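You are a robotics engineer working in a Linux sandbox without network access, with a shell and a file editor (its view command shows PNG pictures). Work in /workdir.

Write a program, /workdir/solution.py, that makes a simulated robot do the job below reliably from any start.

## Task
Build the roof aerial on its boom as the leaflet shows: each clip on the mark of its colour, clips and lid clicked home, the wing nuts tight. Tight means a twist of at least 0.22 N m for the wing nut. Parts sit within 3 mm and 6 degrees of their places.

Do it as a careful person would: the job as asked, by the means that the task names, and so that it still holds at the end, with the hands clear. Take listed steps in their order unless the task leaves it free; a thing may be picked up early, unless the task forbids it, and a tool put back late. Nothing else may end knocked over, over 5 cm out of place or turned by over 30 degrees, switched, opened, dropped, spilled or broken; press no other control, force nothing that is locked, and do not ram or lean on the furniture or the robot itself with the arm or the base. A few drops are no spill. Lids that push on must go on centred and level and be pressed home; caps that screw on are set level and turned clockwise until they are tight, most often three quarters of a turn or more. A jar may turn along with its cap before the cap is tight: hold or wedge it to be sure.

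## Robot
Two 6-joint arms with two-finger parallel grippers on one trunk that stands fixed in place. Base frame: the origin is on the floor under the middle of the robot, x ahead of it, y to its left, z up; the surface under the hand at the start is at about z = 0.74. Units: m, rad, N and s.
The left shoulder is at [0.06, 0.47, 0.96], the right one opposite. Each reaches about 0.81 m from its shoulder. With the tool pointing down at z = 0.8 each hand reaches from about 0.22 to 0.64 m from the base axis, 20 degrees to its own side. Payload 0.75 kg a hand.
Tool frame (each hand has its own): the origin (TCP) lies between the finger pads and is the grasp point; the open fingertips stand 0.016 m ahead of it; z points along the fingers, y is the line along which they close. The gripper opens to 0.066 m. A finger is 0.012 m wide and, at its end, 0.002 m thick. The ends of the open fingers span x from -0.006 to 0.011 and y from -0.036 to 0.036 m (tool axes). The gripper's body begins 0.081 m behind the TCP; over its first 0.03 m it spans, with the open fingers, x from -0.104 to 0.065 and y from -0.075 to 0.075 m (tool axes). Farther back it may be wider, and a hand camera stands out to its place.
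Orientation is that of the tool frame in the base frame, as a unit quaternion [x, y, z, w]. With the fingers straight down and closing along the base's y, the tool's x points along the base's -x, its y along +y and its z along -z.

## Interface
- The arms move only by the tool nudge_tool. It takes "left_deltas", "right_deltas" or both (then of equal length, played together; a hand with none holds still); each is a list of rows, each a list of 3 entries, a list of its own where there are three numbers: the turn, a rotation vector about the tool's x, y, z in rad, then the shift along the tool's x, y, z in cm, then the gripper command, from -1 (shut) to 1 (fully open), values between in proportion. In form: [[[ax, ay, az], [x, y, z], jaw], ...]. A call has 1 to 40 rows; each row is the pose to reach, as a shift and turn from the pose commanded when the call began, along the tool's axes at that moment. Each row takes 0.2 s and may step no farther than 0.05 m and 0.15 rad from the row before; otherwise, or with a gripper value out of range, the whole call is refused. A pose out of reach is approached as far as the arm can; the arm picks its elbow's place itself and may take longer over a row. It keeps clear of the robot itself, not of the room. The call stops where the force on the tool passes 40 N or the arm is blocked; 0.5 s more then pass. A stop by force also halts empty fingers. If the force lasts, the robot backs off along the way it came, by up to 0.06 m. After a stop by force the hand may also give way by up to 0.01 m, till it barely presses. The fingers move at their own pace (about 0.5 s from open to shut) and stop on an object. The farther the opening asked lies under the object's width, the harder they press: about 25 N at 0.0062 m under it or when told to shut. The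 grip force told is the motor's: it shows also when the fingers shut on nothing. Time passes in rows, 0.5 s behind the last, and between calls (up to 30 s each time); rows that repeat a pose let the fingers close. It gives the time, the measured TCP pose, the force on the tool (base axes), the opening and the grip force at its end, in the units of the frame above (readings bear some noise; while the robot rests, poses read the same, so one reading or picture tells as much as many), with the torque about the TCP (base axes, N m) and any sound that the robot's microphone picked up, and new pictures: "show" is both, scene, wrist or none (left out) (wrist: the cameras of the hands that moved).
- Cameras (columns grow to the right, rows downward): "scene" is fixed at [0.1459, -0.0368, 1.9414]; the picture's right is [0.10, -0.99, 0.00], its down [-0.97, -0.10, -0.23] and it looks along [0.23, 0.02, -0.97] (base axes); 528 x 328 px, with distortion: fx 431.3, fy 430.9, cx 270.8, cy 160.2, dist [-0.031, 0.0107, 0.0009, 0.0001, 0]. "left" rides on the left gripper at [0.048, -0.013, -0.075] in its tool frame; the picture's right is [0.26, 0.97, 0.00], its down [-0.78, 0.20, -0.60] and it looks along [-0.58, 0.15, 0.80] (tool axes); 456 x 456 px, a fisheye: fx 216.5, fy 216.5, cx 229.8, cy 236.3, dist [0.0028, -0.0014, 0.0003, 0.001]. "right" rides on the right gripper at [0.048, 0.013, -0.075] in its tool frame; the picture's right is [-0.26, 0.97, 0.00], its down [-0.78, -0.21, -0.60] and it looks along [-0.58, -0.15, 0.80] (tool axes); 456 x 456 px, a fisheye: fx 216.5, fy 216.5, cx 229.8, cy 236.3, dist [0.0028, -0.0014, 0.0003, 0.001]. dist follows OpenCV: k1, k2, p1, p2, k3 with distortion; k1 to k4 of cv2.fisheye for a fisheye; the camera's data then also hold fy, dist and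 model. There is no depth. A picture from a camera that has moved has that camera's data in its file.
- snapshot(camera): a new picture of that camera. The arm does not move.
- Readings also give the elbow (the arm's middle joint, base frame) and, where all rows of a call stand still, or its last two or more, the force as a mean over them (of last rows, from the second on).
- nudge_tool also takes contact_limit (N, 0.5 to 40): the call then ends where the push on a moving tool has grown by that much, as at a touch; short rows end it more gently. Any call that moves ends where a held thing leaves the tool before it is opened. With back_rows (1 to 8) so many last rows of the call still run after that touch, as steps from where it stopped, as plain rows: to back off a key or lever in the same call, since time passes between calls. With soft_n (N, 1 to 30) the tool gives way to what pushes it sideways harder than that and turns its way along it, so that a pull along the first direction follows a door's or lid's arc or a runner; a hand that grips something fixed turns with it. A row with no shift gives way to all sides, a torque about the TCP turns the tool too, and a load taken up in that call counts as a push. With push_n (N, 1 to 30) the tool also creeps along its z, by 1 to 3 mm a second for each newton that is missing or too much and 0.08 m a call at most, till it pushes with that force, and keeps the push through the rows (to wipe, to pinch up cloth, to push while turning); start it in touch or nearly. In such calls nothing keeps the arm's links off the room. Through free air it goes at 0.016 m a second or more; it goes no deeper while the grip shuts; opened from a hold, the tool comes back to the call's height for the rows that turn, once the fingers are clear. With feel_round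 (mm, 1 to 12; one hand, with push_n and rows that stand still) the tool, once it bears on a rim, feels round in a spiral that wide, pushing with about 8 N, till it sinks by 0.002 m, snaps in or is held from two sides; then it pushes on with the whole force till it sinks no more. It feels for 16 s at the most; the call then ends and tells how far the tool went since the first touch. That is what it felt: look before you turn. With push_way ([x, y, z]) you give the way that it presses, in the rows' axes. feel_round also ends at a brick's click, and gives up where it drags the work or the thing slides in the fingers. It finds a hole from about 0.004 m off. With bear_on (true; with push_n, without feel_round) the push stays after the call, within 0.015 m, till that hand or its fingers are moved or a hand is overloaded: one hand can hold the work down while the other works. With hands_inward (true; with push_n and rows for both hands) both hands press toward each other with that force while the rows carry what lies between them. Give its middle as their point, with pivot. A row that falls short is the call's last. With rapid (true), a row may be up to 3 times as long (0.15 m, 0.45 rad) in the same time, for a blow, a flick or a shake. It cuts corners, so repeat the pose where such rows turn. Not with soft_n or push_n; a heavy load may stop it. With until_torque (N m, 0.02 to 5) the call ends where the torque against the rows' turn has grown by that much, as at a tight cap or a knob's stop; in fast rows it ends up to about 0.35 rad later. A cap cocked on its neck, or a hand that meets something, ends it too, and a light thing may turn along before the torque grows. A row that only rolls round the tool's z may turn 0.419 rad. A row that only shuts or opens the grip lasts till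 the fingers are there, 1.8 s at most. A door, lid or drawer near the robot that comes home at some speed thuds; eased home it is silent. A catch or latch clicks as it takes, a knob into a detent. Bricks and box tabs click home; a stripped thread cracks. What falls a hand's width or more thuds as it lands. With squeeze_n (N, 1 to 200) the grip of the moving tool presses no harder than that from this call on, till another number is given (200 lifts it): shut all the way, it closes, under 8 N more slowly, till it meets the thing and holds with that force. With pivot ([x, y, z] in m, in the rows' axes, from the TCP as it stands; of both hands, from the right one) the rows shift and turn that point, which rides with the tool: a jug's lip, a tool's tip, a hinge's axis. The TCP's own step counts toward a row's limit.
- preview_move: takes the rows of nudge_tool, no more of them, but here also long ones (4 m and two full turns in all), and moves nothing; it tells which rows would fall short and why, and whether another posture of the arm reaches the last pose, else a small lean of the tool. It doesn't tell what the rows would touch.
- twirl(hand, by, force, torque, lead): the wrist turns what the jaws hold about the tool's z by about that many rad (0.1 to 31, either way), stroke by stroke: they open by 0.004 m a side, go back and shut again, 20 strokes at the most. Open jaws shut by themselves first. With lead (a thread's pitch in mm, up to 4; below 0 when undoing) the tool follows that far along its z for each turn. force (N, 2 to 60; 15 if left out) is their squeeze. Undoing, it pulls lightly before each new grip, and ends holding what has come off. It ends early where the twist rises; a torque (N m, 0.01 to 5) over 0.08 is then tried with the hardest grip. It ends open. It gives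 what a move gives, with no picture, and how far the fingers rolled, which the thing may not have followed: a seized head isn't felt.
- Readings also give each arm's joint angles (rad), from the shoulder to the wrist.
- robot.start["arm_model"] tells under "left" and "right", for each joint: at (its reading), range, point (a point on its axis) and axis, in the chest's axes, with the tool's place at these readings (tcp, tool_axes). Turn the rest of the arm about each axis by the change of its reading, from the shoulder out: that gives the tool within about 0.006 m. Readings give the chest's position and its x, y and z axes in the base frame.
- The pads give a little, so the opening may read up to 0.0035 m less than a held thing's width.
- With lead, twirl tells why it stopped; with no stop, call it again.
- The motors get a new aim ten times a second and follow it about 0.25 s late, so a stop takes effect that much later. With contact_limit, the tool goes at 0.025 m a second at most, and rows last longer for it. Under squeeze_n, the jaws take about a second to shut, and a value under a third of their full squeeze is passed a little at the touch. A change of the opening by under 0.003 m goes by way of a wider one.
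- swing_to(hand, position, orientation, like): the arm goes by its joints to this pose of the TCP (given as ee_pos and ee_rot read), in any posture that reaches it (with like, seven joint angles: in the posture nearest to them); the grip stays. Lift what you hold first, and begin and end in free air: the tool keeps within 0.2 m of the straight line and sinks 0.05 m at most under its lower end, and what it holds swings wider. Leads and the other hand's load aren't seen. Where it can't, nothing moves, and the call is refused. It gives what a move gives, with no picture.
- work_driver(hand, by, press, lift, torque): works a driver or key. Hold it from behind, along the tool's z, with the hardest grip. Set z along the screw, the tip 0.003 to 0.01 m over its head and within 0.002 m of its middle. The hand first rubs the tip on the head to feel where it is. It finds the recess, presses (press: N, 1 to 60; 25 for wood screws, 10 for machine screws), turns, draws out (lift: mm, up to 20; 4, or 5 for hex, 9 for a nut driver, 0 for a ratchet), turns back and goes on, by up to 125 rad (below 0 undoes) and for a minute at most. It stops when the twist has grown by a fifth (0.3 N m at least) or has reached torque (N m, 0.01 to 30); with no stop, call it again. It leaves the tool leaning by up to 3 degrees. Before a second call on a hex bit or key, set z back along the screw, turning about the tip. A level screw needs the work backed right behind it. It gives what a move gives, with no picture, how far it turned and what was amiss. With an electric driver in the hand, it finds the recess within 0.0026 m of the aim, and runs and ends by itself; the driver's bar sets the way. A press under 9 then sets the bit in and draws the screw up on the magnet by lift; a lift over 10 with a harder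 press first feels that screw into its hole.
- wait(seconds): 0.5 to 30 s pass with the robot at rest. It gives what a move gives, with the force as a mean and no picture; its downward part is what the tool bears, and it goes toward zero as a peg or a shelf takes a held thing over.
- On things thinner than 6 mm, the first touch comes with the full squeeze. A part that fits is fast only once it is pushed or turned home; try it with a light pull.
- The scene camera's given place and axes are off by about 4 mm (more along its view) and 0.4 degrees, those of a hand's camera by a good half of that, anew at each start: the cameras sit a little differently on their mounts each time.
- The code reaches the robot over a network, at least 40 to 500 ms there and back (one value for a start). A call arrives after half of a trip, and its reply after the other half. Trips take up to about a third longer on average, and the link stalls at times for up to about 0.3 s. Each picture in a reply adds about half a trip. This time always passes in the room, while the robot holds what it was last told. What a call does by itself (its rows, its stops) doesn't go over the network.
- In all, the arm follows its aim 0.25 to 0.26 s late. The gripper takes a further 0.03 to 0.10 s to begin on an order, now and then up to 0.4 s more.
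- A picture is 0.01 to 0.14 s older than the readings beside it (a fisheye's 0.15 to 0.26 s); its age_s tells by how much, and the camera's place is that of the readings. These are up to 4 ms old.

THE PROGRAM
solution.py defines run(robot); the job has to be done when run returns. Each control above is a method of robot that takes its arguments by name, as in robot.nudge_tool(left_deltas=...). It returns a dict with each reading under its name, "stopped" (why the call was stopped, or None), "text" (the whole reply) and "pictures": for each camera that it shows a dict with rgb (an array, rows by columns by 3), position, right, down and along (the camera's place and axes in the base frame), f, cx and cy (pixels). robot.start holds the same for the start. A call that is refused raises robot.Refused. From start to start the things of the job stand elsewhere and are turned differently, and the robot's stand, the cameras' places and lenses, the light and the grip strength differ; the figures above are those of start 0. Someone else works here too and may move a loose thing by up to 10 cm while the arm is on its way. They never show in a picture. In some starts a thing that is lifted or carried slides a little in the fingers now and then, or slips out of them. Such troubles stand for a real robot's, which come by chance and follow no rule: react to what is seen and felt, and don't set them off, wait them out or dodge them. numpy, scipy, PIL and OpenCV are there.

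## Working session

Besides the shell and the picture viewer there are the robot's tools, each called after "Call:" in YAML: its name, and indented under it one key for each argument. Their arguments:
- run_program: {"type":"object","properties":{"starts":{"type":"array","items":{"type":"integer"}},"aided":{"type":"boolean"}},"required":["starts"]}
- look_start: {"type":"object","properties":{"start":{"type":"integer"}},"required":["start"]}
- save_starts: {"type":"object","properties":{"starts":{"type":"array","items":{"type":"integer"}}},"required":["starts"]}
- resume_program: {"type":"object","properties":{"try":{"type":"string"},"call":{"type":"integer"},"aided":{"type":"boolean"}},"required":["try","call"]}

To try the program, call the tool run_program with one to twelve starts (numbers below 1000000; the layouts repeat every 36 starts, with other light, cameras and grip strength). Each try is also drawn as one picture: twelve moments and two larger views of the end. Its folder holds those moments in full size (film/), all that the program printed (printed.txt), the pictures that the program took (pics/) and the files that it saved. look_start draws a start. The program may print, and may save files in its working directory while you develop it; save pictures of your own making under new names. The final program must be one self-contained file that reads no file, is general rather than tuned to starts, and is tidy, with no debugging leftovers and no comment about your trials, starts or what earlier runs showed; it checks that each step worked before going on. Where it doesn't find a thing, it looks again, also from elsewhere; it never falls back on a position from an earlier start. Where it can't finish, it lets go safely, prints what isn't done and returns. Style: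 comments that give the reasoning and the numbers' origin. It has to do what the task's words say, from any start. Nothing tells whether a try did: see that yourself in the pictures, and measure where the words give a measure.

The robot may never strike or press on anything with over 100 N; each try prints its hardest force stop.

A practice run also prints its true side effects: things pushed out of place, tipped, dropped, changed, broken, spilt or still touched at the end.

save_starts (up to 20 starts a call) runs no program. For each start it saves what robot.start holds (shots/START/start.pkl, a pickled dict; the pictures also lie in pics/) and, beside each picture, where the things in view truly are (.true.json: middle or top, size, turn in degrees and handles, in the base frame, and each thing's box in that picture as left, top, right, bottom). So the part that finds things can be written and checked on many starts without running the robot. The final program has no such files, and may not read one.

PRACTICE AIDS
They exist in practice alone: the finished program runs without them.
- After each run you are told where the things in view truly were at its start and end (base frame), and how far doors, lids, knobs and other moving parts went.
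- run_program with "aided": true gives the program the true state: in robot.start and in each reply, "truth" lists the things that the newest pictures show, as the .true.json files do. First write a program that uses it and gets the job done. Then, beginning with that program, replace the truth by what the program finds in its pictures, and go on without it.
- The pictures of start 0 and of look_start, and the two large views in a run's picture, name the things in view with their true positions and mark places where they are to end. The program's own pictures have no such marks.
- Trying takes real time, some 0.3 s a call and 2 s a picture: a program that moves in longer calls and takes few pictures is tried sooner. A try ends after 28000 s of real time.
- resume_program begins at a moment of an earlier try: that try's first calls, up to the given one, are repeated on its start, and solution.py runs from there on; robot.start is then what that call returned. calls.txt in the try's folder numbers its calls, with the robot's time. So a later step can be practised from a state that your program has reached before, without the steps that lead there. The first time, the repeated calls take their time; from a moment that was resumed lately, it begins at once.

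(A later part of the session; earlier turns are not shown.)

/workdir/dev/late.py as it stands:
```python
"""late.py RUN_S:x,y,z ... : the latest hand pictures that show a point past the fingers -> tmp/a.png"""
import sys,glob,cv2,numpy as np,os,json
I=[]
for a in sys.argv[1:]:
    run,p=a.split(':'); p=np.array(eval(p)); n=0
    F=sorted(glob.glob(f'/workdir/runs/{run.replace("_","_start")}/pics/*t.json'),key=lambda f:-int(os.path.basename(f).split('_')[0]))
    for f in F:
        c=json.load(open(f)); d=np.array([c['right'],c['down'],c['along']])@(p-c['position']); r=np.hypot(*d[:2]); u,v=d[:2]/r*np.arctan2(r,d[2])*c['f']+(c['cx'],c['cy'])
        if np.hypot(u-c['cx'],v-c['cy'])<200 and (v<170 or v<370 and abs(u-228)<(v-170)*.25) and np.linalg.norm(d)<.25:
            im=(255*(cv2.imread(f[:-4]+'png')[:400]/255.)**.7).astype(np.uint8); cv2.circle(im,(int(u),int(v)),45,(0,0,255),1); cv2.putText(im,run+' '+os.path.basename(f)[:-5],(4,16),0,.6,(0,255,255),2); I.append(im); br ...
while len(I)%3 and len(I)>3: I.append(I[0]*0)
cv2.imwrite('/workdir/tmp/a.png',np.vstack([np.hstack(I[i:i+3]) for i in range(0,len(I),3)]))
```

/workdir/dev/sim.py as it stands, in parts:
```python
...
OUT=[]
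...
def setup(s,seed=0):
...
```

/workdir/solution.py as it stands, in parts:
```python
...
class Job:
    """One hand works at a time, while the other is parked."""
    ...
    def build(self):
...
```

```bash
cd /workdir; cat src/[0-9]*.py > solution.py; cd dev; cat > t32.py <<'E'
from sim import *
def unseat(j,p): p.fitted=False; OUT.append('OFF')
Job.unseat=unseat
for s in map(int,sys.argv[1:]):
    job=setup(s%36,s//36);OUT.clear();t0=time.time()
    if not job: continue
    try: job.build();r='ok'
    except (DeadEnd,Setback) as e: r='FAIL %s'%e
    print(s,r,'%ds'%(time.time()-t0),len(OUT),' '.join(o for o in OUT if 'OFF' in o or 'HIT' in o or o[0]=='[' and float(o[1:o.index(']')])>3.6),flush=True)
E
time (timeout 330 python t32.py $(seq 0 2 35) & timeout 330 python t32.py $(seq 1 2 35); wait)
```

```text
0 ok 47s 19 
1 ok 73s 19 
2 ok 105s 23 [12.1]blu:R36w8s5>
3 ok 119s 20 
5 ok 37s 18 
4 ok 92s 20 
7 ok 71s 18 
6 ok 62s 18 
real	5m30.024s
user	10m16.143s
sys	0m5.007s
```

```bash
cd /workdir; mkdir -p tmp/old; cp tmp/final_045.py tmp/old/solution.py; cd dev; (SOL=/workdir/tmp/old timeout 65 python t32.py 2 | sed 's/^/old /' & timeout 65 python -m cProfile -s cumtime t32.py 5 | head -32 | cut -c1-130; wait)
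```

```text
5 ok 42s 18 
         19531258 function calls (19508789 primitive calls) in 45.290 seconds

   Ordered by: cumulative time

   ncalls  tottime  percall  cumtime  percall filename:lineno(function)
    382/1    0.003    0.000   45.301   45.301 {built-in method builtins.exec}
        1    0.000    0.000   45.301   45.301 t32.py:1(<module>)
        1    0.004    0.004   42.824   42.824 solution.py:2070(build)
      261    0.042    0.000   33.048    0.127 solution.py:1491(best_take)
       18    0.001    0.000   31.520    1.751 solution.py:2022(next_move)
    29419    0.541    0.000   26.817    0.001 solution.py:1447(effort)
     1674    0.107    0.000   18.766    0.011 solution.py:1525(to_table)
   149366    9.423    0.000   17.701    0.000 solution.py:1377(hits)
    50459    0.325    0.000   17.553    0.000 solution.py:1382(hits_hand)
     1314    0.005    0.000   14.543    0.011 solution.py:1539(onward)
     1298    0.003    0.000   14.531    0.011 solution.py:2036(<lambda>)
    16324    0.126    0.000   14.132    0.001 solution.py:1479(takes)
      286    0.002    0.000   10.920    0.038 functools.py:1009(__get__)
    88257    0.086    0.000   10.776    0.000 solution.py:1450(<genexpr>)
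       15    1.728    0.115   10.242    0.683 solution.py:1508(spots)
       18    0.001    0.000    8.559    0.475 sim.py:33(move)
       18    0.000    0.000    8.558    0.475 solution.py:1964(move)
    58838    0.423    0.000    8.480    0.000 solution.py:710(rough_angles)
       40    0.001    0.000    8.402    0.210 solution.py:1603(travel)
       40    0.005    0.000    8.154    0.204 sim.py:25(route)
       40    0.008    0.000    7.573    0.189 solution.py:1392(route)
     1718    0.117    0.000    7.279    0.004 solution.py:1397(toll)
   755315    1.531    0.000    7.274    0.000 solution.py:32(pose)
       18    0.002    0.000    6.324    0.351 solution.py:2027(shut_in_by)
    60331    2.713    0.000    5.952    0.000 solution.py:303(joint_angles)
   154827    3.114    0.000    5.653    0.000 solution.py:939(cells)
```

```bash
cd /workdir; cat src/[0-9]*.py > solution.py; awk 'length>100' solution.py; python -c "import solution; print('ok')"; cp solution.py tmp/final_047.py; diff tmp/final_045.py solution.py | grep '^>' 
```

```text
ok
>     # The reflector's nut comes last, so that it can be lifted off a nut that gets under it.
>             for i, seat in enumerate([(180, 67), (264, 67), (122, 57)], 1)]
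> BODY = (((-22, 22, -75, 75, -115, -78), (3, 9, 3)), ((36, 65, -26, 26, -110, -76), (3, 4, 3)),
>         ((-118, -36, -26, 26, -158, -99), (5, 4, 4)), ((-38, 38, -38, 38, -245, -140), (3, 3, 4)))
> BODY_POINTS, BODY_MESH = (np.vstack([cage(box(*span, 'body'), np.multiply(counts, fineness))
>                                      for span, counts in BODY]) for fineness in (1, 3))
>         placed = [(thing, thing.pose) for thing in room.things()
>                   if not (thing in without or thing.carrier and thing.carrier in without)]
>         hit = (self.hits(poses, finger_points(round(opening, 3)), margin)
>                | self.hits(poses, BODY_POINTS, min(4 * margin, margin + 8 * MM)))
>         if margin < 2 * MM:
>             # A rod would fit between them, so a near miss is checked on a finer mesh.
>             near = np.flatnonzero(~hit)[self.hits(poses[~hit], BODY_POINTS, 8 * MM)]
>             hit[near] = self.hits(poses[near], BODY_MESH, 4 * margin)
>         return hit
>         close = np.flatnonzero(np.isfinite(costs))
>         for margin, price in ((6 * MM, 0.5), (2 * MM, 2), (1 * MM, 2), (0, np.inf)):
>             if len(close):
>                 hit = self.terrain.hits_hand(poses[close], grip.width + FINGER_ROOM, margin)
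>                 close = close[hit]
>                 costs[close] += price
>     def approach(self, part, take):
>         self.arm.grip = grip = take.grip
> 
>     def grasp(self, part, take):
>         arm, grip, expected = take.arm, take.grip, part.pose
>         self.approach(part, take)
>         arm.held = part
>         part.fitted = arm.popped = False
>         top = next((other for other in self.room.parts if other.carrier is part), part)
>         way = apply(top.pose, top.shape.high * (0, 0, 1)) - apply(arm.hand.pose, FINGERTIPS)
>     def thumb_again(self, part):
>         take = Planner(self.room, self.arms, part).best_take()
>         if take.arm:
>             with contextlib.suppress(Setback):
>                 self.approach(part, take)
>                 self.look(part, SEAT_PLAY['click'])
>                 self.arm.clicked = False
>                 self.thumb(part)
> 
>         """The lid rides on the dipole, as the two would come off together."""
>         boom = self.room.boom
>         base = next(filter(part.sits_on, self.room.parts)) if part.name == 'lid' else boom
>         part.put(base, inv(base.pose) @ boom.pose @ self.nearest_seat(part), SEAT_PLAY[part.fixing])
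>     def uppermost(self):
>         """The fitted parts that no other holds down. The lid counts as a piece of the dipole."""
>         room = self.room
>         fitted = [part for part in room.parts if part.fitted and part.carrier is room.boom]
>         return [part for part in fitted if not any(other.sits_on(part) for other in fitted)]
> 
>         planner = functools.partial(Planner, self.room, self.arms)
>         loose = [part for part in self.room.parts if not part.fitted]
>         covers = [part for part in self.uppermost() if part.fixing != 'thread']
> 
>         def cost(part, *without):
>             return planner(part, loose + list(without)).best_take().cost
> 
>             # At 4 more, the hand would graze the aerial and might knock a clip off.
>             if covers and (now := cost(part)) > 4 and now > cost(part, *covers) + 4:
>                 cover = min(covers, key=lambda cover: min(cost(part, cover), 10)
>                             + apart(cover.pose, part.pose))
>         room, popped = self.room, any(arm.popped for arm in self.arms)
>         # After a stray pop any clip may have fallen off, or may still sit there, but loose.
>         clips = [part for part in room.parts if popped and part.fitted and part.fixing == 'click']
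>         for arm in self.arms:
>             arm.popped = False
>         for part in clips:
>             part.fitted = part.found = any(room.observe(view, [part])[part].good
>                                            for view in self.views_round(part.pose))
>         for part in self.uppermost():
>             if part in clips:
>                 self.thumb_again(part)
```

Call:
run_program:
  starts: [127,128,129,130,131,146,158]

```text
start 127: the program ran to its end; ended at 1409 s after 933 calls; force stops 0; side effects: none; picture: runs/047_start127/film.png
truly, at the start (base frame, m): flat reflector middle [0.406, 0.344, 0.75], turned -89.0 degrees; mast saddle middle [0.341, 0.533, 0.748], turned -156.0 degrees; mast strap middle [0.541, 0.494, 0.747], turned 1.0 degrees; red director middle [0.524, -0.303, 0.753], turned 6.0 degrees; orange director middle [0.351, -0.228, 0.753], turned -80.0 degrees; yellow director middle [0.732, -0.43, 0.753], turned -173.0 degrees; green director middle [0.47, -0.516, 0.753], turned 33.0 degrees; blue director middle [0.607, -0.35, 0.753], turned -26.0 degrees; purple director middle [0.387, -0.424, 0.753], turned -8.0 degrees; white director middle [0.306, -0.396, 0.753], turned -4.0 degrees; folded dipole middle [0.471, 0.404, 0.758], turned -91.0 degrees; dipole lid middle [0.304, 0.107, 0.752], turned 89.0 degrees; wing nut middle [0.55, -0.045, 0.751], turned -118.0 degrees; wing nut middle [0.344, 0.461, 0.751], turned 152.0 degrees; wing nut middle [0.322, 0.178, 0.751], turned -105.0 degrees; aerial boom middle [0.435, 0.01, 0.792], turned -90.0 degrees
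truly, at the end (base frame, m): flat reflector middle [0.435, 0.132, 0.786], turned -90.0 degrees; mast saddle middle [0.435, 0.232, 0.796], turned 90.0 degrees; mast strap middle [0.435, 0.233, 0.811], turned -90.0 degrees; red director middle [0.435, 0.01, 0.79], turned 90.0 degrees; orange director middle [0.435, -0.034, 0.79], turned -90.0 degrees; yellow director middle [0.435, -0.078, 0.79], turned -90.0 degrees; green director middle [0.435, -0.122, 0.79], turned 91.0 degrees; blue director middle [0.435, -0.166, 0.79], turned -90.0 degrees; purple director middle [0.435, -0.21, 0.79], turned -89.0 degrees; white director middle [0.435, -0.254, 0.79], turned -90.0 degrees; folded dipole middle [0.435, 0.07, 0.794], turned -90.0 degrees; dipole lid middle [0.435, 0.07, 0.819], turned -90.0 degrees; wing nut middle [0.435, 0.132, 0.808], turned 111.0 degrees; wing nut middle [0.435, 0.274, 0.818], turned 82.0 degrees; wing nut middle [0.435, 0.19, 0.818], turned -97.0 degrees; address label middle [0.399, 0.645, 0.815], turned -90.0 degrees
truly, parts that move: brown mailer right inner wall turns from 90 (shut) to 0 (open) degrees: 0 at the start, 0 to 0 on the way, 0 at the end

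start 128: the program ran to its end; ended at 1922 s after 1056 calls; force stops 0; side effects: none; picture: runs/047_start128/film.png
truly, at the start (base frame, m): flat reflector middle [0.48, 0.45, 0.75], turned -91.0 degrees; mast saddle middle [0.356, 0.63, 0.748], turned 92.0 degrees; mast strap middle [0.625, 0.341, 0.747], turned -61.0 degrees; red director middle [0.494, -0.317, 0.753], turned 178.0 degrees; orange director middle [0.374, -0.361, 0.753], turned -130.0 degrees; yellow director middle [0.595, -0.356, 0.753], turned 155.0 degrees; green director middle [0.384, 0.004, 0.753], turned 93.0 degrees; blue director middle [0.733, -0.279, 0.753], turned -33.0 degrees; purple director middle [0.584, -0.029, 0.753], turned 162.0 degrees; white director middle [0.406, -0.102, 0.753], turned 45.0 degrees; folded dipole middle [0.491, 0.516, 0.758], turned -95.0 degrees; dipole lid middle [0.412, 0.072, 0.752], turned -60.0 degrees; wing nut middle [0.425, 0.218, 0.751], turned -173.0 degrees; wing nut middle [0.549, 0.351, 0.751], turned 33.0 degrees; aerial boom middle [0.485, 0.11, 0.792], turned -90.0 degrees; leaflet middle [0.75, 0.055, 0.882], turned -95.0 degrees
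truly, at the end (base frame, m): flat reflector middle [0.485, 0.232, 0.786], turned -90.0 degrees; mast saddle middle [0.485, 0.332, 0.796], turned -90.0 degrees; mast strap middle [0.485, 0.332, 0.811], turned -90.0 degrees; red director middle [0.485, 0.11, 0.79], turned -90.0 degrees; orange director middle [0.485, 0.066, 0.79], turned 90.0 degrees; yellow director middle [0.485, 0.022, 0.79], turned 90.0 degrees; green director middle [0.485, -0.022, 0.79], turned 90.0 degrees; blue director middle [0.485, -0.066, 0.79], turned -90.0 degrees; purple director middle [0.485, -0.11, 0.79], turned 90.0 degrees; white director middle [0.485, -0.154, 0.79], turned -90.0 degrees; folded dipole middle [0.485, 0.17, 0.794], turned -89.0 degrees; dipole lid middle [0.485, 0.17, 0.819], turned -90.0 degrees; wing nut middle [0.485, 0.29, 0.818], turned 114.0 degrees; wing nut middle [0.485, 0.232, 0.808], turned 143.0 degrees; wing nut middle [0.485, 0.374, 0.818], turned 143.0 degrees; address label middle [0.449, 0.745, 0.815], turned -90.0 degrees
truly, parts that move: brown mailer right inner wall turns from 90 (shut) to 0 (open) degrees: 0 at the start, 0 to 0 on the way, 0 at the end

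start 129: the program ran to its end; ended at 2245 s after 1305 calls; force stops 0; side effects: none; picture: runs/047_start129/film.png
truly, at the start (base frame, m): flat reflector middle [0.487, 0.417, 0.75], turned -89.0 degrees; mast saddle middle [0.468, 0.581, 0.748], turned -162.0 degrees; mast strap middle [0.617, 0.585, 0.747], turned -112.0 degrees; red director middle [0.357, -0.18, 0.753], turned 17.0 degrees; orange director middle [0.472, -0.39, 0.753], turned 174.0 degrees; yellow director middle [0.58, -0.219, 0.753], turned -154.0 degrees; green director middle [0.405, -0.425, 0.753], turned -172.0 degrees; blue director middle [0.597, -0.422, 0.753], turned 156.0 degrees; purple director middle [0.438, -0.211, 0.753], turned 7.0 degrees; white director middle [0.709, -0.273, 0.753], turned 5.0 degrees; folded dipole middle [0.522, 0.476, 0.758], turned -89.0 degrees; dipole lid middle [0.607, -0.027, 0.752], turned 6.0 degrees; wing nut middle [0.317, 0.119, 0.751], turned 91.0 degrees; wing nut middle [0.315, 0.066, 0.751], turned -104.0 degrees; wing nut middle [0.416, 0.354, 0.751], turned -52.0 degrees; aerial boom middle [0.485, 0.06, 0.792], turned -90.0 degrees
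truly, at the end (base frame, m): flat reflector middle [0.485, 0.182, 0.786], turned -90.0 degrees; mast saddle middle [0.486, 0.282, 0.796], turned 90.0 degrees; mast strap middle [0.486, 0.282, 0.811], turned 90.0 degrees; red director middle [0.485, 0.06, 0.79], turned 90.0 degrees; orange director middle [0.485, 0.016, 0.79], turned 90.0 degrees; yellow director middle [0.485, -0.028, 0.79], turned 90.0 degrees; green director middle [0.485, -0.072, 0.79], turned 90.0 degrees; blue director middle [0.485, -0.116, 0.79], turned 90.0 degrees; purple director middle [0.485, -0.16, 0.79], turned 91.0 degrees; white director middle [0.485, -0.204, 0.79], turned -90.0 degrees; folded dipole middle [0.485, 0.12, 0.794], turned -90.0 degrees; dipole lid middle [0.485, 0.12, 0.819], turned 91.0 degrees; wing nut middle [0.485, 0.324, 0.818], turned 142.0 degrees; wing nut middle [0.485, 0.24, 0.818], turned -98.0 degrees; wing nut middle [0.485, 0.182, 0.808], turned -92.0 degrees; address label middle [0.449, 0.695, 0.815], turned -90.0 degrees
Trying the yellow director again: it has slid in the fingers.

start 130: the program ran to its end; ended at 2059 s after 1164 calls; force stops 0; side effects: none; picture: runs/047_start130/film.png
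truly, at the start (base frame, m): flat reflector middle [0.395, 0.14, 0.75], turned 180.0 degrees; mast saddle middle [0.345, 0.269, 0.748], turned -93.0 degrees; mast strap middle [0.554, 0.235, 0.747], turned -74.0 degrees; red director middle [0.47, -0.228, 0.753], turned -4.0 degrees; orange director middle [0.281, -0.411, 0.753], turned 18.0 degrees; yellow director middle [0.373, -0.221, 0.753], turned -23.0 degrees; green director middle [0.378, -0.411, 0.753], turned 6.0 degrees; blue director middle [0.582, -0.444, 0.753], turned 21.0 degrees; purple director middle [0.569, -0.21, 0.753], turned -2.0 degrees; white director middle [0.455, -0.441, 0.753], turned -172.0 degrees; folded dipole middle [0.427, 0.421, 0.758], turned -92.0 degrees; dipole lid middle [0.303, -0.074, 0.752], turned -158.0 degrees; wing nut middle [0.543, -0.068, 0.751], turned -153.0 degrees; wing nut middle [0.505, 0.099, 0.751], turned 141.0 degrees; wing nut middle [0.513, -0.02, 0.751], turned 135.0 degrees; aerial boom middle [0.435, 0.01, 0.792], turned -90.0 degrees
truly, at the end (base frame, m): flat reflector middle [0.435, 0.132, 0.786], turned -90.0 degrees; mast saddle middle [0.436, 0.232, 0.796], turned -90.0 degrees; mast strap middle [0.436, 0.232, 0.811], turned -90.0 degrees; red director middle [0.435, 0.01, 0.79], turned 90.0 degrees; orange director middle [0.435, -0.034, 0.79], turned -90.0 degrees; yellow director middle [0.435, -0.078, 0.79], turned 90.0 degrees; green director middle [0.435, -0.122, 0.79], turned -90.0 degrees; blue director middle [0.435, -0.166, 0.79], turned 90.0 degrees; purple director middle [0.435, -0.21, 0.79], turned -90.0 degrees; white director middle [0.435, -0.254, 0.79], turned -89.0 degrees; folded dipole middle [0.435, 0.07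, 0.794], turned -90.0 degrees; dipole lid middle [0.435, 0.07, 0.819], turned -90.0 degrees; wing nut middle [0.435, 0.19, 0.818], turned 88.0 degrees; wing nut middle [0.435, 0.132, 0.808], turned 112.0 degrees; address label middle [0.399, 0.645, 0.815], turned -90.0 degrees; label feeder middle [0.436, 0.645, 0.777], turned -90.0 degrees

start 131: the program ran to its end; ended at 1868 s after 1202 calls; force stops 0; side effects: none; picture: runs/047_start131/film.png
truly, at the start (base frame, m): flat reflector middle [0.47, 0.4, 0.75], turned -89.0 degrees; mast saddle middle [0.588, 0.349, 0.748], turned -177.0 degrees; mast strap middle [0.581, 0.535, 0.747], turned 180.0 degrees; red director middle [0.411, -0.394, 0.753], turned 173.0 degrees; orange director middle [0.377, -0.101, 0.753], turned -154.0 degrees; yellow director middle [0.691, -0.265, 0.753], turned -10.0 degrees; green director middle [0.333, -0.336, 0.753], turned 153.0 degrees; blue director middle [0.577, -0.07, 0.753], turned 27.0 degrees; purple director middle [0.591, -0.291, 0.753], turned 131.0 degrees; white director middle [0.525, -0.475, 0.753], turned 51.0 degrees; folded dipole middle [0.485, 0.455, 0.758], turned -90.0 degrees; dipole lid middle [0.579, 0.115, 0.752], turned -31.0 degrees; wing nut middle [0.364, 0.116, 0.751], turned 88.0 degrees; wing nut middle [0.469, 0.499, 0.751], turned -2.0 degrees; wing nut middle [0.756, 0.319, 0.751], turned -76.0 degrees; address label middle [0.449, 0.695, 0.815], turned -90.0 degrees
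truly, at the end (base frame, m): flat reflector middle [0.485, 0.182, 0.786], turned -90.0 degrees; mast saddle middle [0.485, 0.282, 0.796], turned 90.0 degrees; mast strap middle [0.485, 0.282, 0.811], turned 90.0 degrees; red director middle [0.485, 0.06, 0.79], turned -90.0 degrees; orange director middle [0.485, 0.016, 0.79], turned -90.0 degrees; yellow director middle [0.485, -0.028, 0.79], turned 90.0 degrees; green director middle [0.485, -0.072, 0.79], turned 90.0 degrees; blue director middle [0.485, -0.116, 0.79], turned -90.0 degrees; purple director middle [0.485, -0.16, 0.79], turned 89.0 degrees; white director middle [0.485, -0.204, 0.79], turned 90.0 degrees; folded dipole middle [0.485, 0.12, 0.794], turned -90.0 degrees; dipole lid middle [0.485, 0.12, 0.819], turned 90.0 degrees; wing nut middle [0.485, 0.24, 0.818], turned 84.0 degrees; wing nut middle [0.485, 0.324, 0.818], turned -72.0 degrees; wing nut middle [0.485, 0.182, 0.808], turned -36.0 degrees; address label middle [0.449, 0.695, 0.815], turned -90.0 degrees
Trying the purple director again: it is not where it was.

start 146: the program ran to its end; ended at 1744 s after 1128 calls; force stops 0; side effects: none; picture: runs/047_start146/film.png
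truly, at the start (base frame, m): flat reflector middle [0.597, 0.276, 0.75], turned -180.0 degrees; mast saddle middle [0.551, 0.605, 0.748], turned -94.0 degrees; mast strap middle [0.719, 0.379, 0.747], turned 160.0 degrees; red director middle [0.532, -0.306, 0.753], turned -3.0 degrees; orange director middle [0.379, -0.264, 0.753], turned -176.0 degrees; yellow director middle [0.733, -0.315, 0.753], turned 171.0 degrees; green director middle [0.431, -0.309, 0.753], turned -4.0 degrees; blue director middle [0.613, -0.005, 0.753], turned 94.0 degrees; purple director middle [0.489, -0.255, 0.753], turned 3.0 degrees; white director middle [0.628, -0.331, 0.753], turned 24.0 degrees; folded dipole middle [0.451, 0.357, 0.758], turned -19.0 degrees; dipole lid middle [0.658, 0.116, 0.752], turned -18.0 degrees; wing nut middle [0.463, 0.053, 0.751], turned -119.0 degrees; wing nut middle [0.458, 0.203, 0.751], turned 136.0 degrees; wing nut middle [0.552, 0.454, 0.751], turned 84.0 degrees; aerial boom middle [0.535, 0.11, 0.792], turned -90.0 degrees
truly, at the end (base frame, m): flat reflector middle [0.535, 0.233, 0.786], turned -90.0 degrees; mast saddle middle [0.535, 0.333, 0.796], turned 90.0 degrees; mast strap middle [0.534, 0.332, 0.811], turned 90.0 degrees; red director middle [0.535, 0.11, 0.79], turned 90.0 degrees; orange director middle [0.535, 0.066, 0.79], turned 90.0 degrees; yellow director middle [0.535, 0.022, 0.79], turned -89.0 degrees; green director middle [0.535, -0.022, 0.79], turned 90.0 degrees; blue director middle [0.535, -0.066, 0.79], turned -89.0 degrees; purple director middle [0.535, -0.11, 0.79], turned -90.0 degrees; white director middle [0.535, -0.154, 0.79], turned -90.0 degrees; folded dipole middle [0.535, 0.17, 0.794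], turned 90.0 degrees; dipole lid middle [0.535, 0.17, 0.819], turned -90.0 degrees; wing nut middle [0.535, 0.232, 0.808], turned 86.0 degrees; address label middle [0.499, 0.745, 0.815], turned -90.0 degrees

start 158: the program ran to its end; ended at 1735 s after 1065 calls; force stops 0; side effects: none; picture: runs/047_start158/film.png
truly, at the start (base frame, m): flat reflector middle [0.71, 0.301, 0.75], turned -92.0 degrees; mast saddle middle [0.384, 0.526, 0.748], turned 101.0 degrees; mast strap middle [0.584, 0.475, 0.747], turned 168.0 degrees; red director middle [0.607, -0.376, 0.753], turned -1.0 degrees; orange director middle [0.519, -0.389, 0.753], turned 22.0 degrees; yellow director middle [0.422, -0.169, 0.753], turned -35.0 degrees; green director middle [0.44, -0.407, 0.753], turned -7.0 degrees; blue director middle [0.661, -0.363, 0.753], turned 5.0 degrees; purple director middle [0.62, -0.044, 0.753], turned -158.0 degrees; white director middle [0.634, -0.194, 0.753], turned -148.0 degrees; folded dipole middle [0.528, 0.393, 0.758], turned -92.0 degrees; dipole lid middle [0.453, 0.078, 0.752], turned -106.0 degrees; wing nut middle [0.442, 0.327, 0.751], turned 160.0 degrees; wing nut middle [0.425, -0.031, 0.751], turned -43.0 degrees; wing nut middle [0.486, 0.464, 0.751], turned -27.0 degrees; aerial boom middle [0.535, 0.01, 0.792], turned -90.0 degrees
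truly, at the end (base frame, m): flat reflector middle [0.535, 0.133, 0.786], turned -90.0 degrees; mast saddle middle [0.535, 0.233, 0.796], turned 90.0 degrees; mast strap middle [0.535, 0.233, 0.811], turned 90.0 degrees; red director middle [0.535, 0.01, 0.79], turned -90.0 degrees; orange director middle [0.535, -0.034, 0.79], turned 90.0 degrees; yellow director middle [0.535, -0.078, 0.79], turned -90.0 degrees; green director middle [0.535, -0.122, 0.79], turned -90.0 degrees; blue director middle [0.535, -0.166, 0.79], turned -90.0 degrees; purple director middle [0.535, -0.21, 0.79], turned 90.0 degrees; white director middle [0.535, -0.254, 0.79], turned -90.0 degrees; folded dipole middle [0.535, 0.07, 0.794], turned 90.0 degrees; dipole lid middle [0.535, 0.07, 0.819], turned -90.0 degrees; wing nut middle [0.535, 0.274, 0.818], turned 140.0 degrees; wing nut middle [0.535, 0.132, 0.808], turned -61.0 degrees; wing nut middle [0.535, 0.19, 0.818], turned -96.0 degrees; address label middle [0.499, 0.645, 0.815], turned -90.0 degrees
Trying the lid again: it is not where it was.
```

```bash
cd /workdir; python dev/late.py 047_130:.435,.274,.818 047_146:.535,.29,.818 047_146:.535,.374,.818; cmp solution.py tmp/final_047.py
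```

```text
(no output)
```

View /workdir/tmp/a.png

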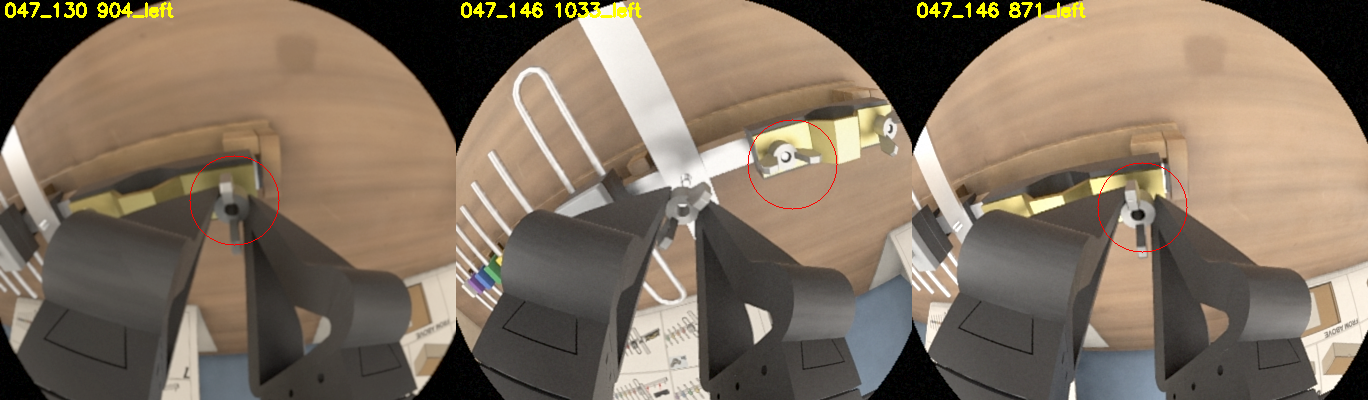

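View /workdir/runs/047_start146/film.png

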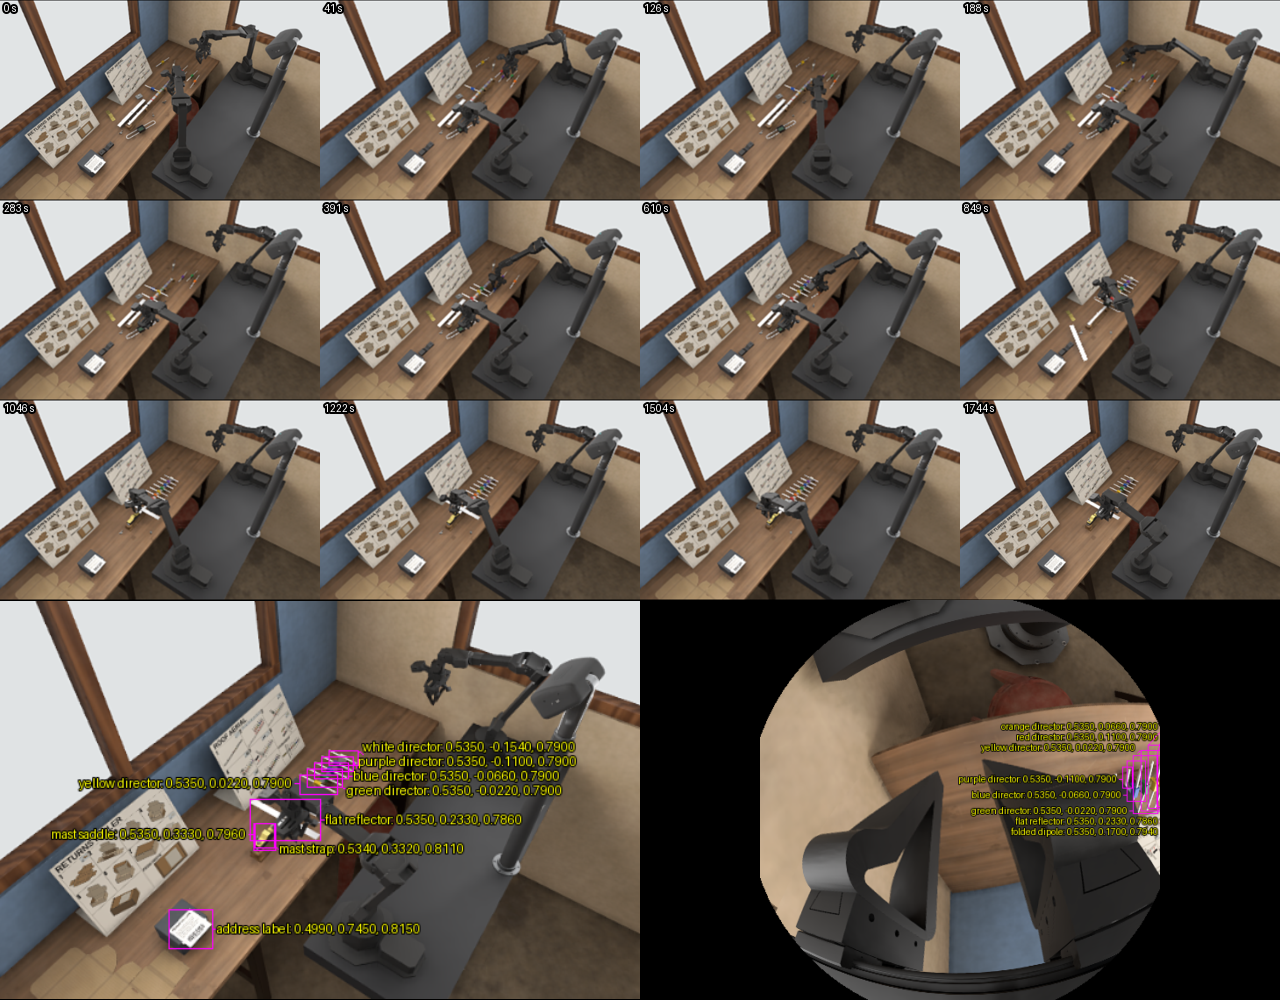

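```bash
cd /workdir; python - <<'E'
import cv2,numpy as np,glob,os
F=sorted(glob.glob('runs/047_start130/pics/*left.png'),key=lambda f:int(os.path.basename(f).split('_')[0]))
F=[f for f in F if int(os.path.basename(f).split('_')[0])>904]; print([os.path.basename(f) for f in F])
I=[]
for f in (F[0],F[-3],F[-1]):
    im=(255*(cv2.imread(f)[:400]/255.)**.7).astype(np.uint8); cv2.putText(im,os.path.basename(f),(4,16),0,.6,(0,255,255),2); I.append(im)
cv2.imwrite('tmp/a.png',np.hstack(I))
E
```

```text
['1053_left.png', '1055_left.png', '1068_left.png', '1070_left.png', '1073_left.png', '1079_left.png', '1225_left.png']
```

View /workdir/tmp/a.png

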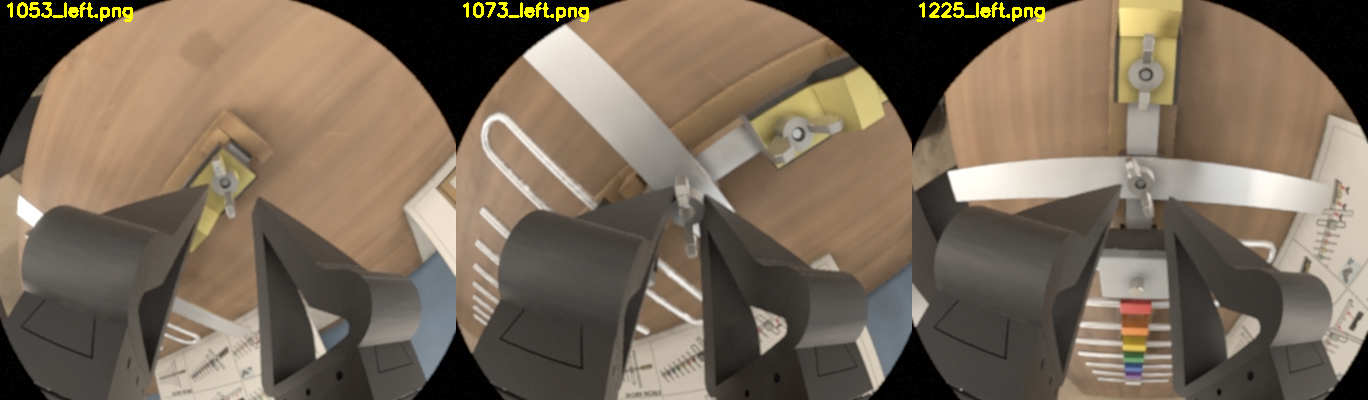

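Call:
run_program:
  starts: [132,133,134,135,136,137,138]

```text
start 132: the program ran to its end; ended at 1861 s after 1117 calls; force stops 0; side effects: none; picture: runs/048_start132/film.png
truly, at the start (base frame, m): flat reflector middle [0.316, 0.392, 0.75], turned -179.0 degrees; mast saddle middle [0.548, 0.395, 0.748], turned -25.0 degrees; mast strap middle [0.386, 0.307, 0.747], turned -83.0 degrees; red director middle [0.531, -0.424, 0.753], turned -132.0 degrees; orange director middle [0.297, -0.268, 0.753], turned 166.0 degrees; yellow director middle [0.377, -0.288, 0.753], turned -1.0 degrees; green director middle [0.403, -0.055, 0.753], turned 36.0 degrees; blue director middle [0.718, -0.376, 0.753], turned -149.0 degrees; purple director middle [0.418, -0.397, 0.753], turned 3.0 degrees; white director middle [0.591, -0.093, 0.753], turned 80.0 degrees; folded dipole middle [0.472, 0.507, 0.758], turned -76.0 degrees; dipole lid middle [0.571, 0.076, 0.752], turned 158.0 degrees; wing nut middle [0.534, 0.301, 0.751], turned -45.0 degrees; wing nut middle [0.345, 0.094, 0.751], turned -63.0 degrees; wing nut middle [0.568, 0.226, 0.751], turned 168.0 degrees; aerial boom middle [0.485, 0.06, 0.792], turned -90.0 degrees
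truly, at the end (base frame, m): flat reflector middle [0.485, 0.183, 0.786], turned -90.0 degrees; mast saddle middle [0.486, 0.282, 0.796], turned -90.0 degrees; mast strap middle [0.485, 0.283, 0.811], turned -90.0 degrees; red director middle [0.485, 0.06, 0.79], turned 90.0 degrees; orange director middle [0.485, 0.016, 0.79], turned -90.0 degrees; yellow director middle [0.485, -0.028, 0.79], turned 90.0 degrees; green director middle [0.485, -0.072, 0.79], turned -90.0 degrees; blue director middle [0.485, -0.116, 0.79], turned -90.0 degrees; purple director middle [0.485, -0.16, 0.79], turned -90.0 degrees; white director middle [0.485, -0.204, 0.79], turned 90.0 degrees; folded dipole middle [0.485, 0.12, 0.794], turned -90.0 degrees; dipole lid middle [0.485, 0.12, 0.819], turned 90.0 degrees; wing nut middle [0.485, 0.324, 0.818], turned -65.0 degrees; wing nut middle [0.485, 0.24, 0.818], turned 144.0 degrees; wing nut middle [0.485, 0.182, 0.808], turned 147.0 degrees; address label middle [0.449, 0.695, 0.815], turned -90.0 degrees

start 133: the program ran to its end; ended at 1786 s after 1060 calls; force stops 0; side effects: none; picture: runs/048_start133/film.png
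truly, at the start (base frame, m): flat reflector middle [0.498, 0.395, 0.75], turned -87.0 degrees; mast saddle middle [0.417, 0.561, 0.748], turned 24.0 degrees; mast strap middle [0.557, 0.551, 0.747], turned -173.0 degrees; red director middle [0.323, -0.294, 0.753], turned -165.0 degrees; orange director middle [0.444, -0.053, 0.753], turned 175.0 degrees; yellow director middle [0.577, -0.254, 0.753], turned -165.0 degrees; green director middle [0.397, -0.284, 0.753], turned -179.0 degrees; blue director middle [0.69, -0.395, 0.753], turned 166.0 degrees; purple director middle [0.432, -0.336, 0.753], turned -2.0 degrees; white director middle [0.501, -0.36, 0.753], turned 164.0 degrees; folded dipole middle [0.47, 0.46, 0.758], turned -91.0 degrees; dipole lid middle [0.367, 0.223, 0.752], turned 90.0 degrees; wing nut middle [0.336, 0.293, 0.751], turned 160.0 degrees; wing nut middle [0.547, -0.021, 0.751], turned -100.0 degrees; wing nut middle [0.427, 0.286, 0.751], turned -54.0 degrees; aerial boom middle [0.485, 0.06, 0.792], turned -90.0 degrees
truly, at the end (base frame, m): flat reflector middle [0.485, 0.183, 0.786], turned -90.0 degrees; mast saddle middle [0.485, 0.283, 0.796], turned -90.0 degrees; mast strap middle [0.485, 0.283, 0.811], turned 90.0 degrees; red director middle [0.485, 0.06, 0.79], turned -90.0 degrees; orange director middle [0.485, 0.016, 0.79], turned 90.0 degrees; yellow director middle [0.485, -0.028, 0.79], turned 90.0 degrees; green director middle [0.485, -0.072, 0.79], turned 90.0 degrees; blue director middle [0.485, -0.116, 0.79], turned 90.0 degrees; purple director middle [0.485, -0.16, 0.79], turned -90.0 degrees; white director middle [0.485, -0.204, 0.79], turned 90.0 degrees; folded dipole middle [0.485, 0.12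, 0.794], turned -90.0 degrees; dipole lid middle [0.485, 0.121, 0.819], turned 90.0 degrees; wing nut middle [0.485, 0.324, 0.818], turned 138.0 degrees; wing nut middle [0.485, 0.182, 0.808], turned -41.0 degrees; wing nut middle [0.485, 0.24, 0.818], turned -94.0 degrees; address label middle [0.449, 0.695, 0.815], turned -90.0 degrees
Trying the red director again: it is not where it was.

start 134: the program ran to its end; ended at 1837 s after 1170 calls; force stops 0; side effects: none; picture: runs/048_start134/film.png
truly, at the start (base frame, m): flat reflector middle [0.557, 0.484, 0.75], turned -2.0 degrees; mast saddle middle [0.319, 0.173, 0.748], turned -35.0 degrees; mast strap middle [0.389, 0.45, 0.747], turned 79.0 degrees; red director middle [0.361, -0.213, 0.753], turned 176.0 degrees; orange director middle [0.482, -0.504, 0.753], turned 144.0 degrees; yellow director middle [0.561, -0.327, 0.753], turned -81.0 degrees; green director middle [0.309, -0.211, 0.753], turned 178.0 degrees; blue director middle [0.69, -0.496, 0.753], turned -53.0 degrees; purple director middle [0.286, -0.452, 0.753], turned -4.0 degrees; white director middle [0.518, -0.148, 0.753], turned 63.0 degrees; folded dipole middle [0.401, 0.336, 0.758], turned -89.0 degrees; dipole lid middle [0.312, -0.045, 0.752], turned 104.0 degrees; wing nut middle [0.556, 0.01, 0.751], turned 89.0 degrees; wing nut middle [0.503, 0.005, 0.751], turned 166.0 degrees; wing nut middle [0.533, 0.132, 0.751], turned -128.0 degrees; aerial boom middle [0.435, -0.04, 0.792], turned -90.0 degrees
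truly, at the end (base frame, m): flat reflector middle [0.435, 0.083, 0.786], turned -90.0 degrees; mast saddle middle [0.435, 0.182, 0.796], turned -90.0 degrees; mast strap middle [0.435, 0.182, 0.811], turned -90.0 degrees; red director middle [0.435, -0.04, 0.79], turned 91.0 degrees; orange director middle [0.435, -0.084, 0.79], turned 90.0 degrees; yellow director middle [0.435, -0.128, 0.79], turned -90.0 degrees; green director middle [0.435, -0.172, 0.79], turned 90.0 degrees; blue director middle [0.435, -0.216, 0.79], turned -90.0 degrees; purple director middle [0.435, -0.26, 0.79], turned 90.0 degrees; white director middle [0.435, -0.304, 0.79], turned -90.0 degrees; folded dipole middle [0.435, 0.02, 0.794], turned -90.0 degrees; dipole lid middle [0.434, 0.02, 0.819], turned 90.0 degrees; wing nut middle [0.435, 0.224, 0.818], turned -97.0 degrees; wing nut middle [0.435, 0.082, 0.808], turned 80.0 degrees; address label middle [0.399, 0.595, 0.815], turned -90.0 degrees; label feeder middle [0.436, 0.595, 0.777], turned -90.0 degrees
truly, parts that move: brown mailer right inner wall turns from 90 (shut) to 0 (open) degrees: 0 at the start, 0 to 0 on the way, 0 at the end

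start 135: the program ran to its end; ended at 1717 s after 1119 calls; force stops 0; side effects: none; picture: runs/048_start135/film.png
truly, at the start (base frame, m): flat reflector middle [0.513, 0.4, 0.75], turned -91.0 degrees; mast saddle middle [0.572, 0.581, 0.748], turned -10.0 degrees; mast strap middle [0.614, 0.525, 0.747], turned -3.0 degrees; red director middle [0.522, -0.378, 0.753], turned 2.0 degrees; orange director middle [0.409, -0.062, 0.753], turned 37.0 degrees; yellow director middle [0.571, -0.126, 0.753], turned 10.0 degrees; green director middle [0.387, -0.267, 0.753], turned 6.0 degrees; blue director middle [0.689, -0.247, 0.753], turned 16.0 degrees; purple director middle [0.761, -0.454, 0.753], turned 135.0 degrees; white director middle [0.463, -0.332, 0.753], turned 6.0 degrees; folded dipole middle [0.535, 0.455, 0.758], turned -90.0 degrees; dipole lid middle [0.471, 0.549, 0.752], turned -177.0 degrees; wing nut middle [0.624, 0.242, 0.751], turned -38.0 degrees; wing nut middle [0.615, 0.072, 0.751], turned 124.0 degrees; wing nut middle [0.456, 0.145, 0.751], turned -27.0 degrees; aerial boom middle [0.535, 0.06, 0.792], turned -90.0 degrees
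truly, at the end (base frame, m): flat reflector middle [0.535, 0.182, 0.786], turned -90.0 degrees; mast saddle middle [0.535, 0.283, 0.796], turned -90.0 degrees; mast strap middle [0.535, 0.282, 0.811], turned -90.0 degrees; red director middle [0.535, 0.06, 0.79], turned 90.0 degrees; orange director middle [0.535, 0.016, 0.79], turned 90.0 degrees; yellow director middle [0.535, -0.028, 0.79], turned -90.0 degrees; green director middle [0.535, -0.072, 0.79], turned -90.0 degrees; blue director middle [0.535, -0.116, 0.79], turned -90.0 degrees; purple director middle [0.535, -0.16, 0.79], turned 90.0 degrees; white director middle [0.535, -0.204, 0.79], turned -90.0 degrees; folded dipole middle [0.535, 0.12, 0.794], turned -90.0 degrees; dipole lid middle [0.535, 0.12, 0.819], turned 90.0 degrees; wing nut middle [0.535, 0.324, 0.818], turned 141.0 degrees; wing nut middle [0.535, 0.182, 0.808], turned -97.0 degrees; wing nut middle [0.535, 0.24, 0.818], turned -34.0 degrees; address label middle [0.499, 0.695, 0.815], turned -90.0 degrees

start 136: the program ran to its end; ended at 1522 s after 955 calls; force stops 0; side effects: none; picture: runs/048_start136/film.png
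truly, at the start (base frame, m): flat reflector middle [0.418, 0.391, 0.75], turned -89.0 degrees; mast saddle middle [0.397, 0.6, 0.748], turned -3.0 degrees; mast strap middle [0.673, 0.358, 0.747], turned -132.0 degrees; red director middle [0.44, -0.342, 0.753], turned -1.0 degrees; orange director middle [0.329, -0.415, 0.753], turned 170.0 degrees; yellow director middle [0.58, -0.462, 0.753], turned 178.0 degrees; green director middle [0.394, -0.172, 0.753], turned 99.0 degrees; blue director middle [0.61, -0.284, 0.753], turned 76.0 degrees; purple director middle [0.389, -0.319, 0.753], turned -6.0 degrees; white director middle [0.502, -0.333, 0.753], turned -175.0 degrees; folded dipole middle [0.424, 0.49, 0.758], turned -78.0 degrees; dipole lid middle [0.518, 0.057, 0.752], turned -121.0 degrees; wing nut middle [0.303, 0.278, 0.751], turned 104.0 degrees; wing nut middle [0.334, 0.0, 0.751], turned 21.0 degrees; wing nut middle [0.327, 0.199, 0.751], turned 137.0 degrees; aerial boom middle [0.435, 0.06, 0.792], turned -90.0 degrees
truly, at the end (base frame, m): flat reflector middle [0.435, 0.183, 0.786], turned -90.0 degrees; mast saddle middle [0.435, 0.283, 0.796], turned -90.0 degrees; mast strap middle [0.435, 0.282, 0.811], turned -90.0 degrees; red director middle [0.435, 0.06, 0.79], turned -90.0 degrees; orange director middle [0.435, 0.016, 0.79], turned -90.0 degrees; yellow director middle [0.435, -0.028, 0.79], turned 90.0 degrees; green director middle [0.435, -0.072, 0.79], turned 91.0 degrees; blue director middle [0.435, -0.116, 0.79], turned 90.0 degrees; purple director middle [0.435, -0.16, 0.79], turned -90.0 degrees; white director middle [0.435, -0.204, 0.79], turned 90.0 degrees; folded dipole middle [0.435, 0.12, 0.794],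 turned -90.0 degrees; dipole lid middle [0.435, 0.12, 0.819], turned -90.0 degrees; wing nut middle [0.435, 0.24, 0.818], turned 87.0 degrees; wing nut middle [0.435, 0.182, 0.808], turned -100.0 degrees; wing nut middle [0.435, 0.324, 0.818], turned 116.0 degrees; label feeder middle [0.436, 0.695, 0.777], turned -90.0 degrees

start 137: the program ran to its end; ended at 1875 s after 1018 calls; force stops 0; side effects: none; picture: runs/048_start137/film.png
truly, at the start (base frame, m): flat reflector middle [0.605, 0.237, 0.75], turned 2.0 degrees; mast saddle middle [0.392, 0.552, 0.748], turned 71.0 degrees; mast strap middle [0.604, 0.546, 0.747], turned 139.0 degrees; red director middle [0.434, -0.408, 0.753], turned 177.0 degrees; orange director middle [0.337, -0.363, 0.753], turned 1.0 degrees; yellow director middle [0.726, -0.311, 0.753], turned 6.0 degrees; green director middle [0.372, -0.111, 0.753], turned 157.0 degrees; blue director middle [0.601, -0.4, 0.753], turned 1.0 degrees; purple director middle [0.502, -0.384, 0.753], turned 8.0 degrees; white director middle [0.592, -0.086, 0.753], turned -136.0 degrees; folded dipole middle [0.485, 0.455, 0.758], turned -90.0 degrees; dipole lid middle [0.387, 0.255, 0.752], turned 49.0 degrees; wing nut middle [0.323, 0.195, 0.751], turned -71.0 degrees; wing nut middle [0.318, 0.436, 0.751], turned -118.0 degrees; wing nut middle [0.454, 0.582, 0.751], turned -78.0 degrees; aerial boom middle [0.485, 0.06, 0.792], turned -90.0 degrees
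truly, at the end (base frame, m): flat reflector middle [0.485, 0.183, 0.786], turned 90.0 degrees; mast saddle middle [0.485, 0.283, 0.796], turned -90.0 degrees; mast strap middle [0.486, 0.283, 0.811], turned -90.0 degrees; red director middle [0.485, 0.06, 0.79], turned -89.0 degrees; orange director middle [0.485, 0.016, 0.79], turned 90.0 degrees; yellow director middle [0.485, -0.028, 0.79], turned -90.0 degrees; green director middle [0.485, -0.072, 0.79], turned 90.0 degrees; blue director middle [0.485, -0.116, 0.79], turned -90.0 degrees; purple director middle [0.485, -0.16, 0.79], turned -91.0 degrees; white director middle [0.485, -0.204, 0.79], turned -90.0 degrees; folded dipole middle [0.485, 0.12, 0.794], turned -90.0 degrees; dipole lid middle [0.485, 0.12, 0.819], turned 90.0 degrees; wing nut middle [0.485, 0.182, 0.808], turned -94.0 degrees; wing nut middle [0.485, 0.24, 0.818], turned 142.0 degrees; wing nut middle [0.485, 0.324, 0.818], turned 139.0 degrees; label feeder middle [0.486, 0.695, 0.777], turned -90.0 degrees
Trying the yellow director again: it has moved.

start 138: the program ran to its end; ended at 1585 s after 772 calls; force stops 0; side effects: none; picture: runs/048_start138/film.png
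truly, at the start (base frame, m): flat reflector middle [0.45, 0.392, 0.75], turned -92.0 degrees; mast saddle middle [0.711, 0.358, 0.748], turned -58.0 degrees; mast strap middle [0.49, 0.535, 0.747], turned 35.0 degrees; red director middle [0.31, -0.213, 0.753], turned -1.0 degrees; orange director middle [0.394, -0.127, 0.753], turned -177.0 degrees; yellow director middle [0.71, -0.185, 0.753], turned -90.0 degrees; green director middle [0.616, -0.481, 0.753], turned 164.0 degrees; blue director middle [0.505, -0.39, 0.753], turned -41.0 degrees; purple director middle [0.57, -0.115, 0.753], turned -119.0 degrees; white director middle [0.72, -0.266, 0.753], turned -121.0 degrees; folded dipole middle [0.498, 0.448, 0.758], turned -90.0 degrees; dipole lid middle [0.391, 0.007, 0.752], turned 14.0 degrees; wing nut middle [0.553, 0.177, 0.751], turned -170.0 degrees; wing nut middle [0.556, 0.267, 0.751], turned 130.0 degrees; wing nut middle [0.581, 0.029, 0.751], turned 174.0 degrees; aerial boom middle [0.485, 0.06, 0.792], turned -90.0 degrees
truly, at the end (base frame, m): flat reflector middle [0.45, 0.392, 0.75], turned -92.0 degrees; mast saddle middle [0.711, 0.358, 0.748], turned -58.0 degrees; mast strap middle [0.49, 0.535, 0.747], turned 35.0 degrees; red director middle [0.485, 0.06, 0.79], turned 90.0 degrees; orange director middle [0.485, 0.016, 0.79], turned -90.0 degrees; yellow director middle [0.485, -0.028, 0.79], turned -90.0 degrees; green director middle [0.485, -0.072, 0.79], turned 89.0 degrees; blue director middle [0.485, -0.116, 0.79], turned -91.0 degrees; purple director middle [0.485, -0.16, 0.79], turned -90.0 degrees; white director middle [0.485, -0.204, 0.79], turned -90.0 degrees; folded dipole middle [0.485, 0.12, 0.794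], turned -90.0 degrees; dipole lid middle [0.485, 0.12, 0.819], turned 90.0 degrees; wing nut middle [0.553, 0.177, 0.751], turned -170.0 degrees; wing nut middle [0.556, 0.267, 0.751], turned 130.0 degrees; wing nut middle [0.299, 0.087, 0.751], turned -75.0 degrees; address label middle [0.449, 0.695, 0.815], turned -90.0 degrees
Trying the saddle again: it is not where it was.
Trying the saddle again: it is not where it was.
Trying the saddle again: it is not where it was.
Trying the saddle again: it is not where it was.
Trying the saddle again: it is not where it was.
Trying the saddle again: it is not where it was.
Trying the saddle again: it is not where it was.
Trying the saddle again: it is not where it was.
Trying the saddle again: it is not where it was.
Trying the saddle again: it is not where it was.
Stopped: the saddle was tried too often. Not fitted: saddle, reflector, strap, wing nut 1, wing nut 2, wing nut 3.
```

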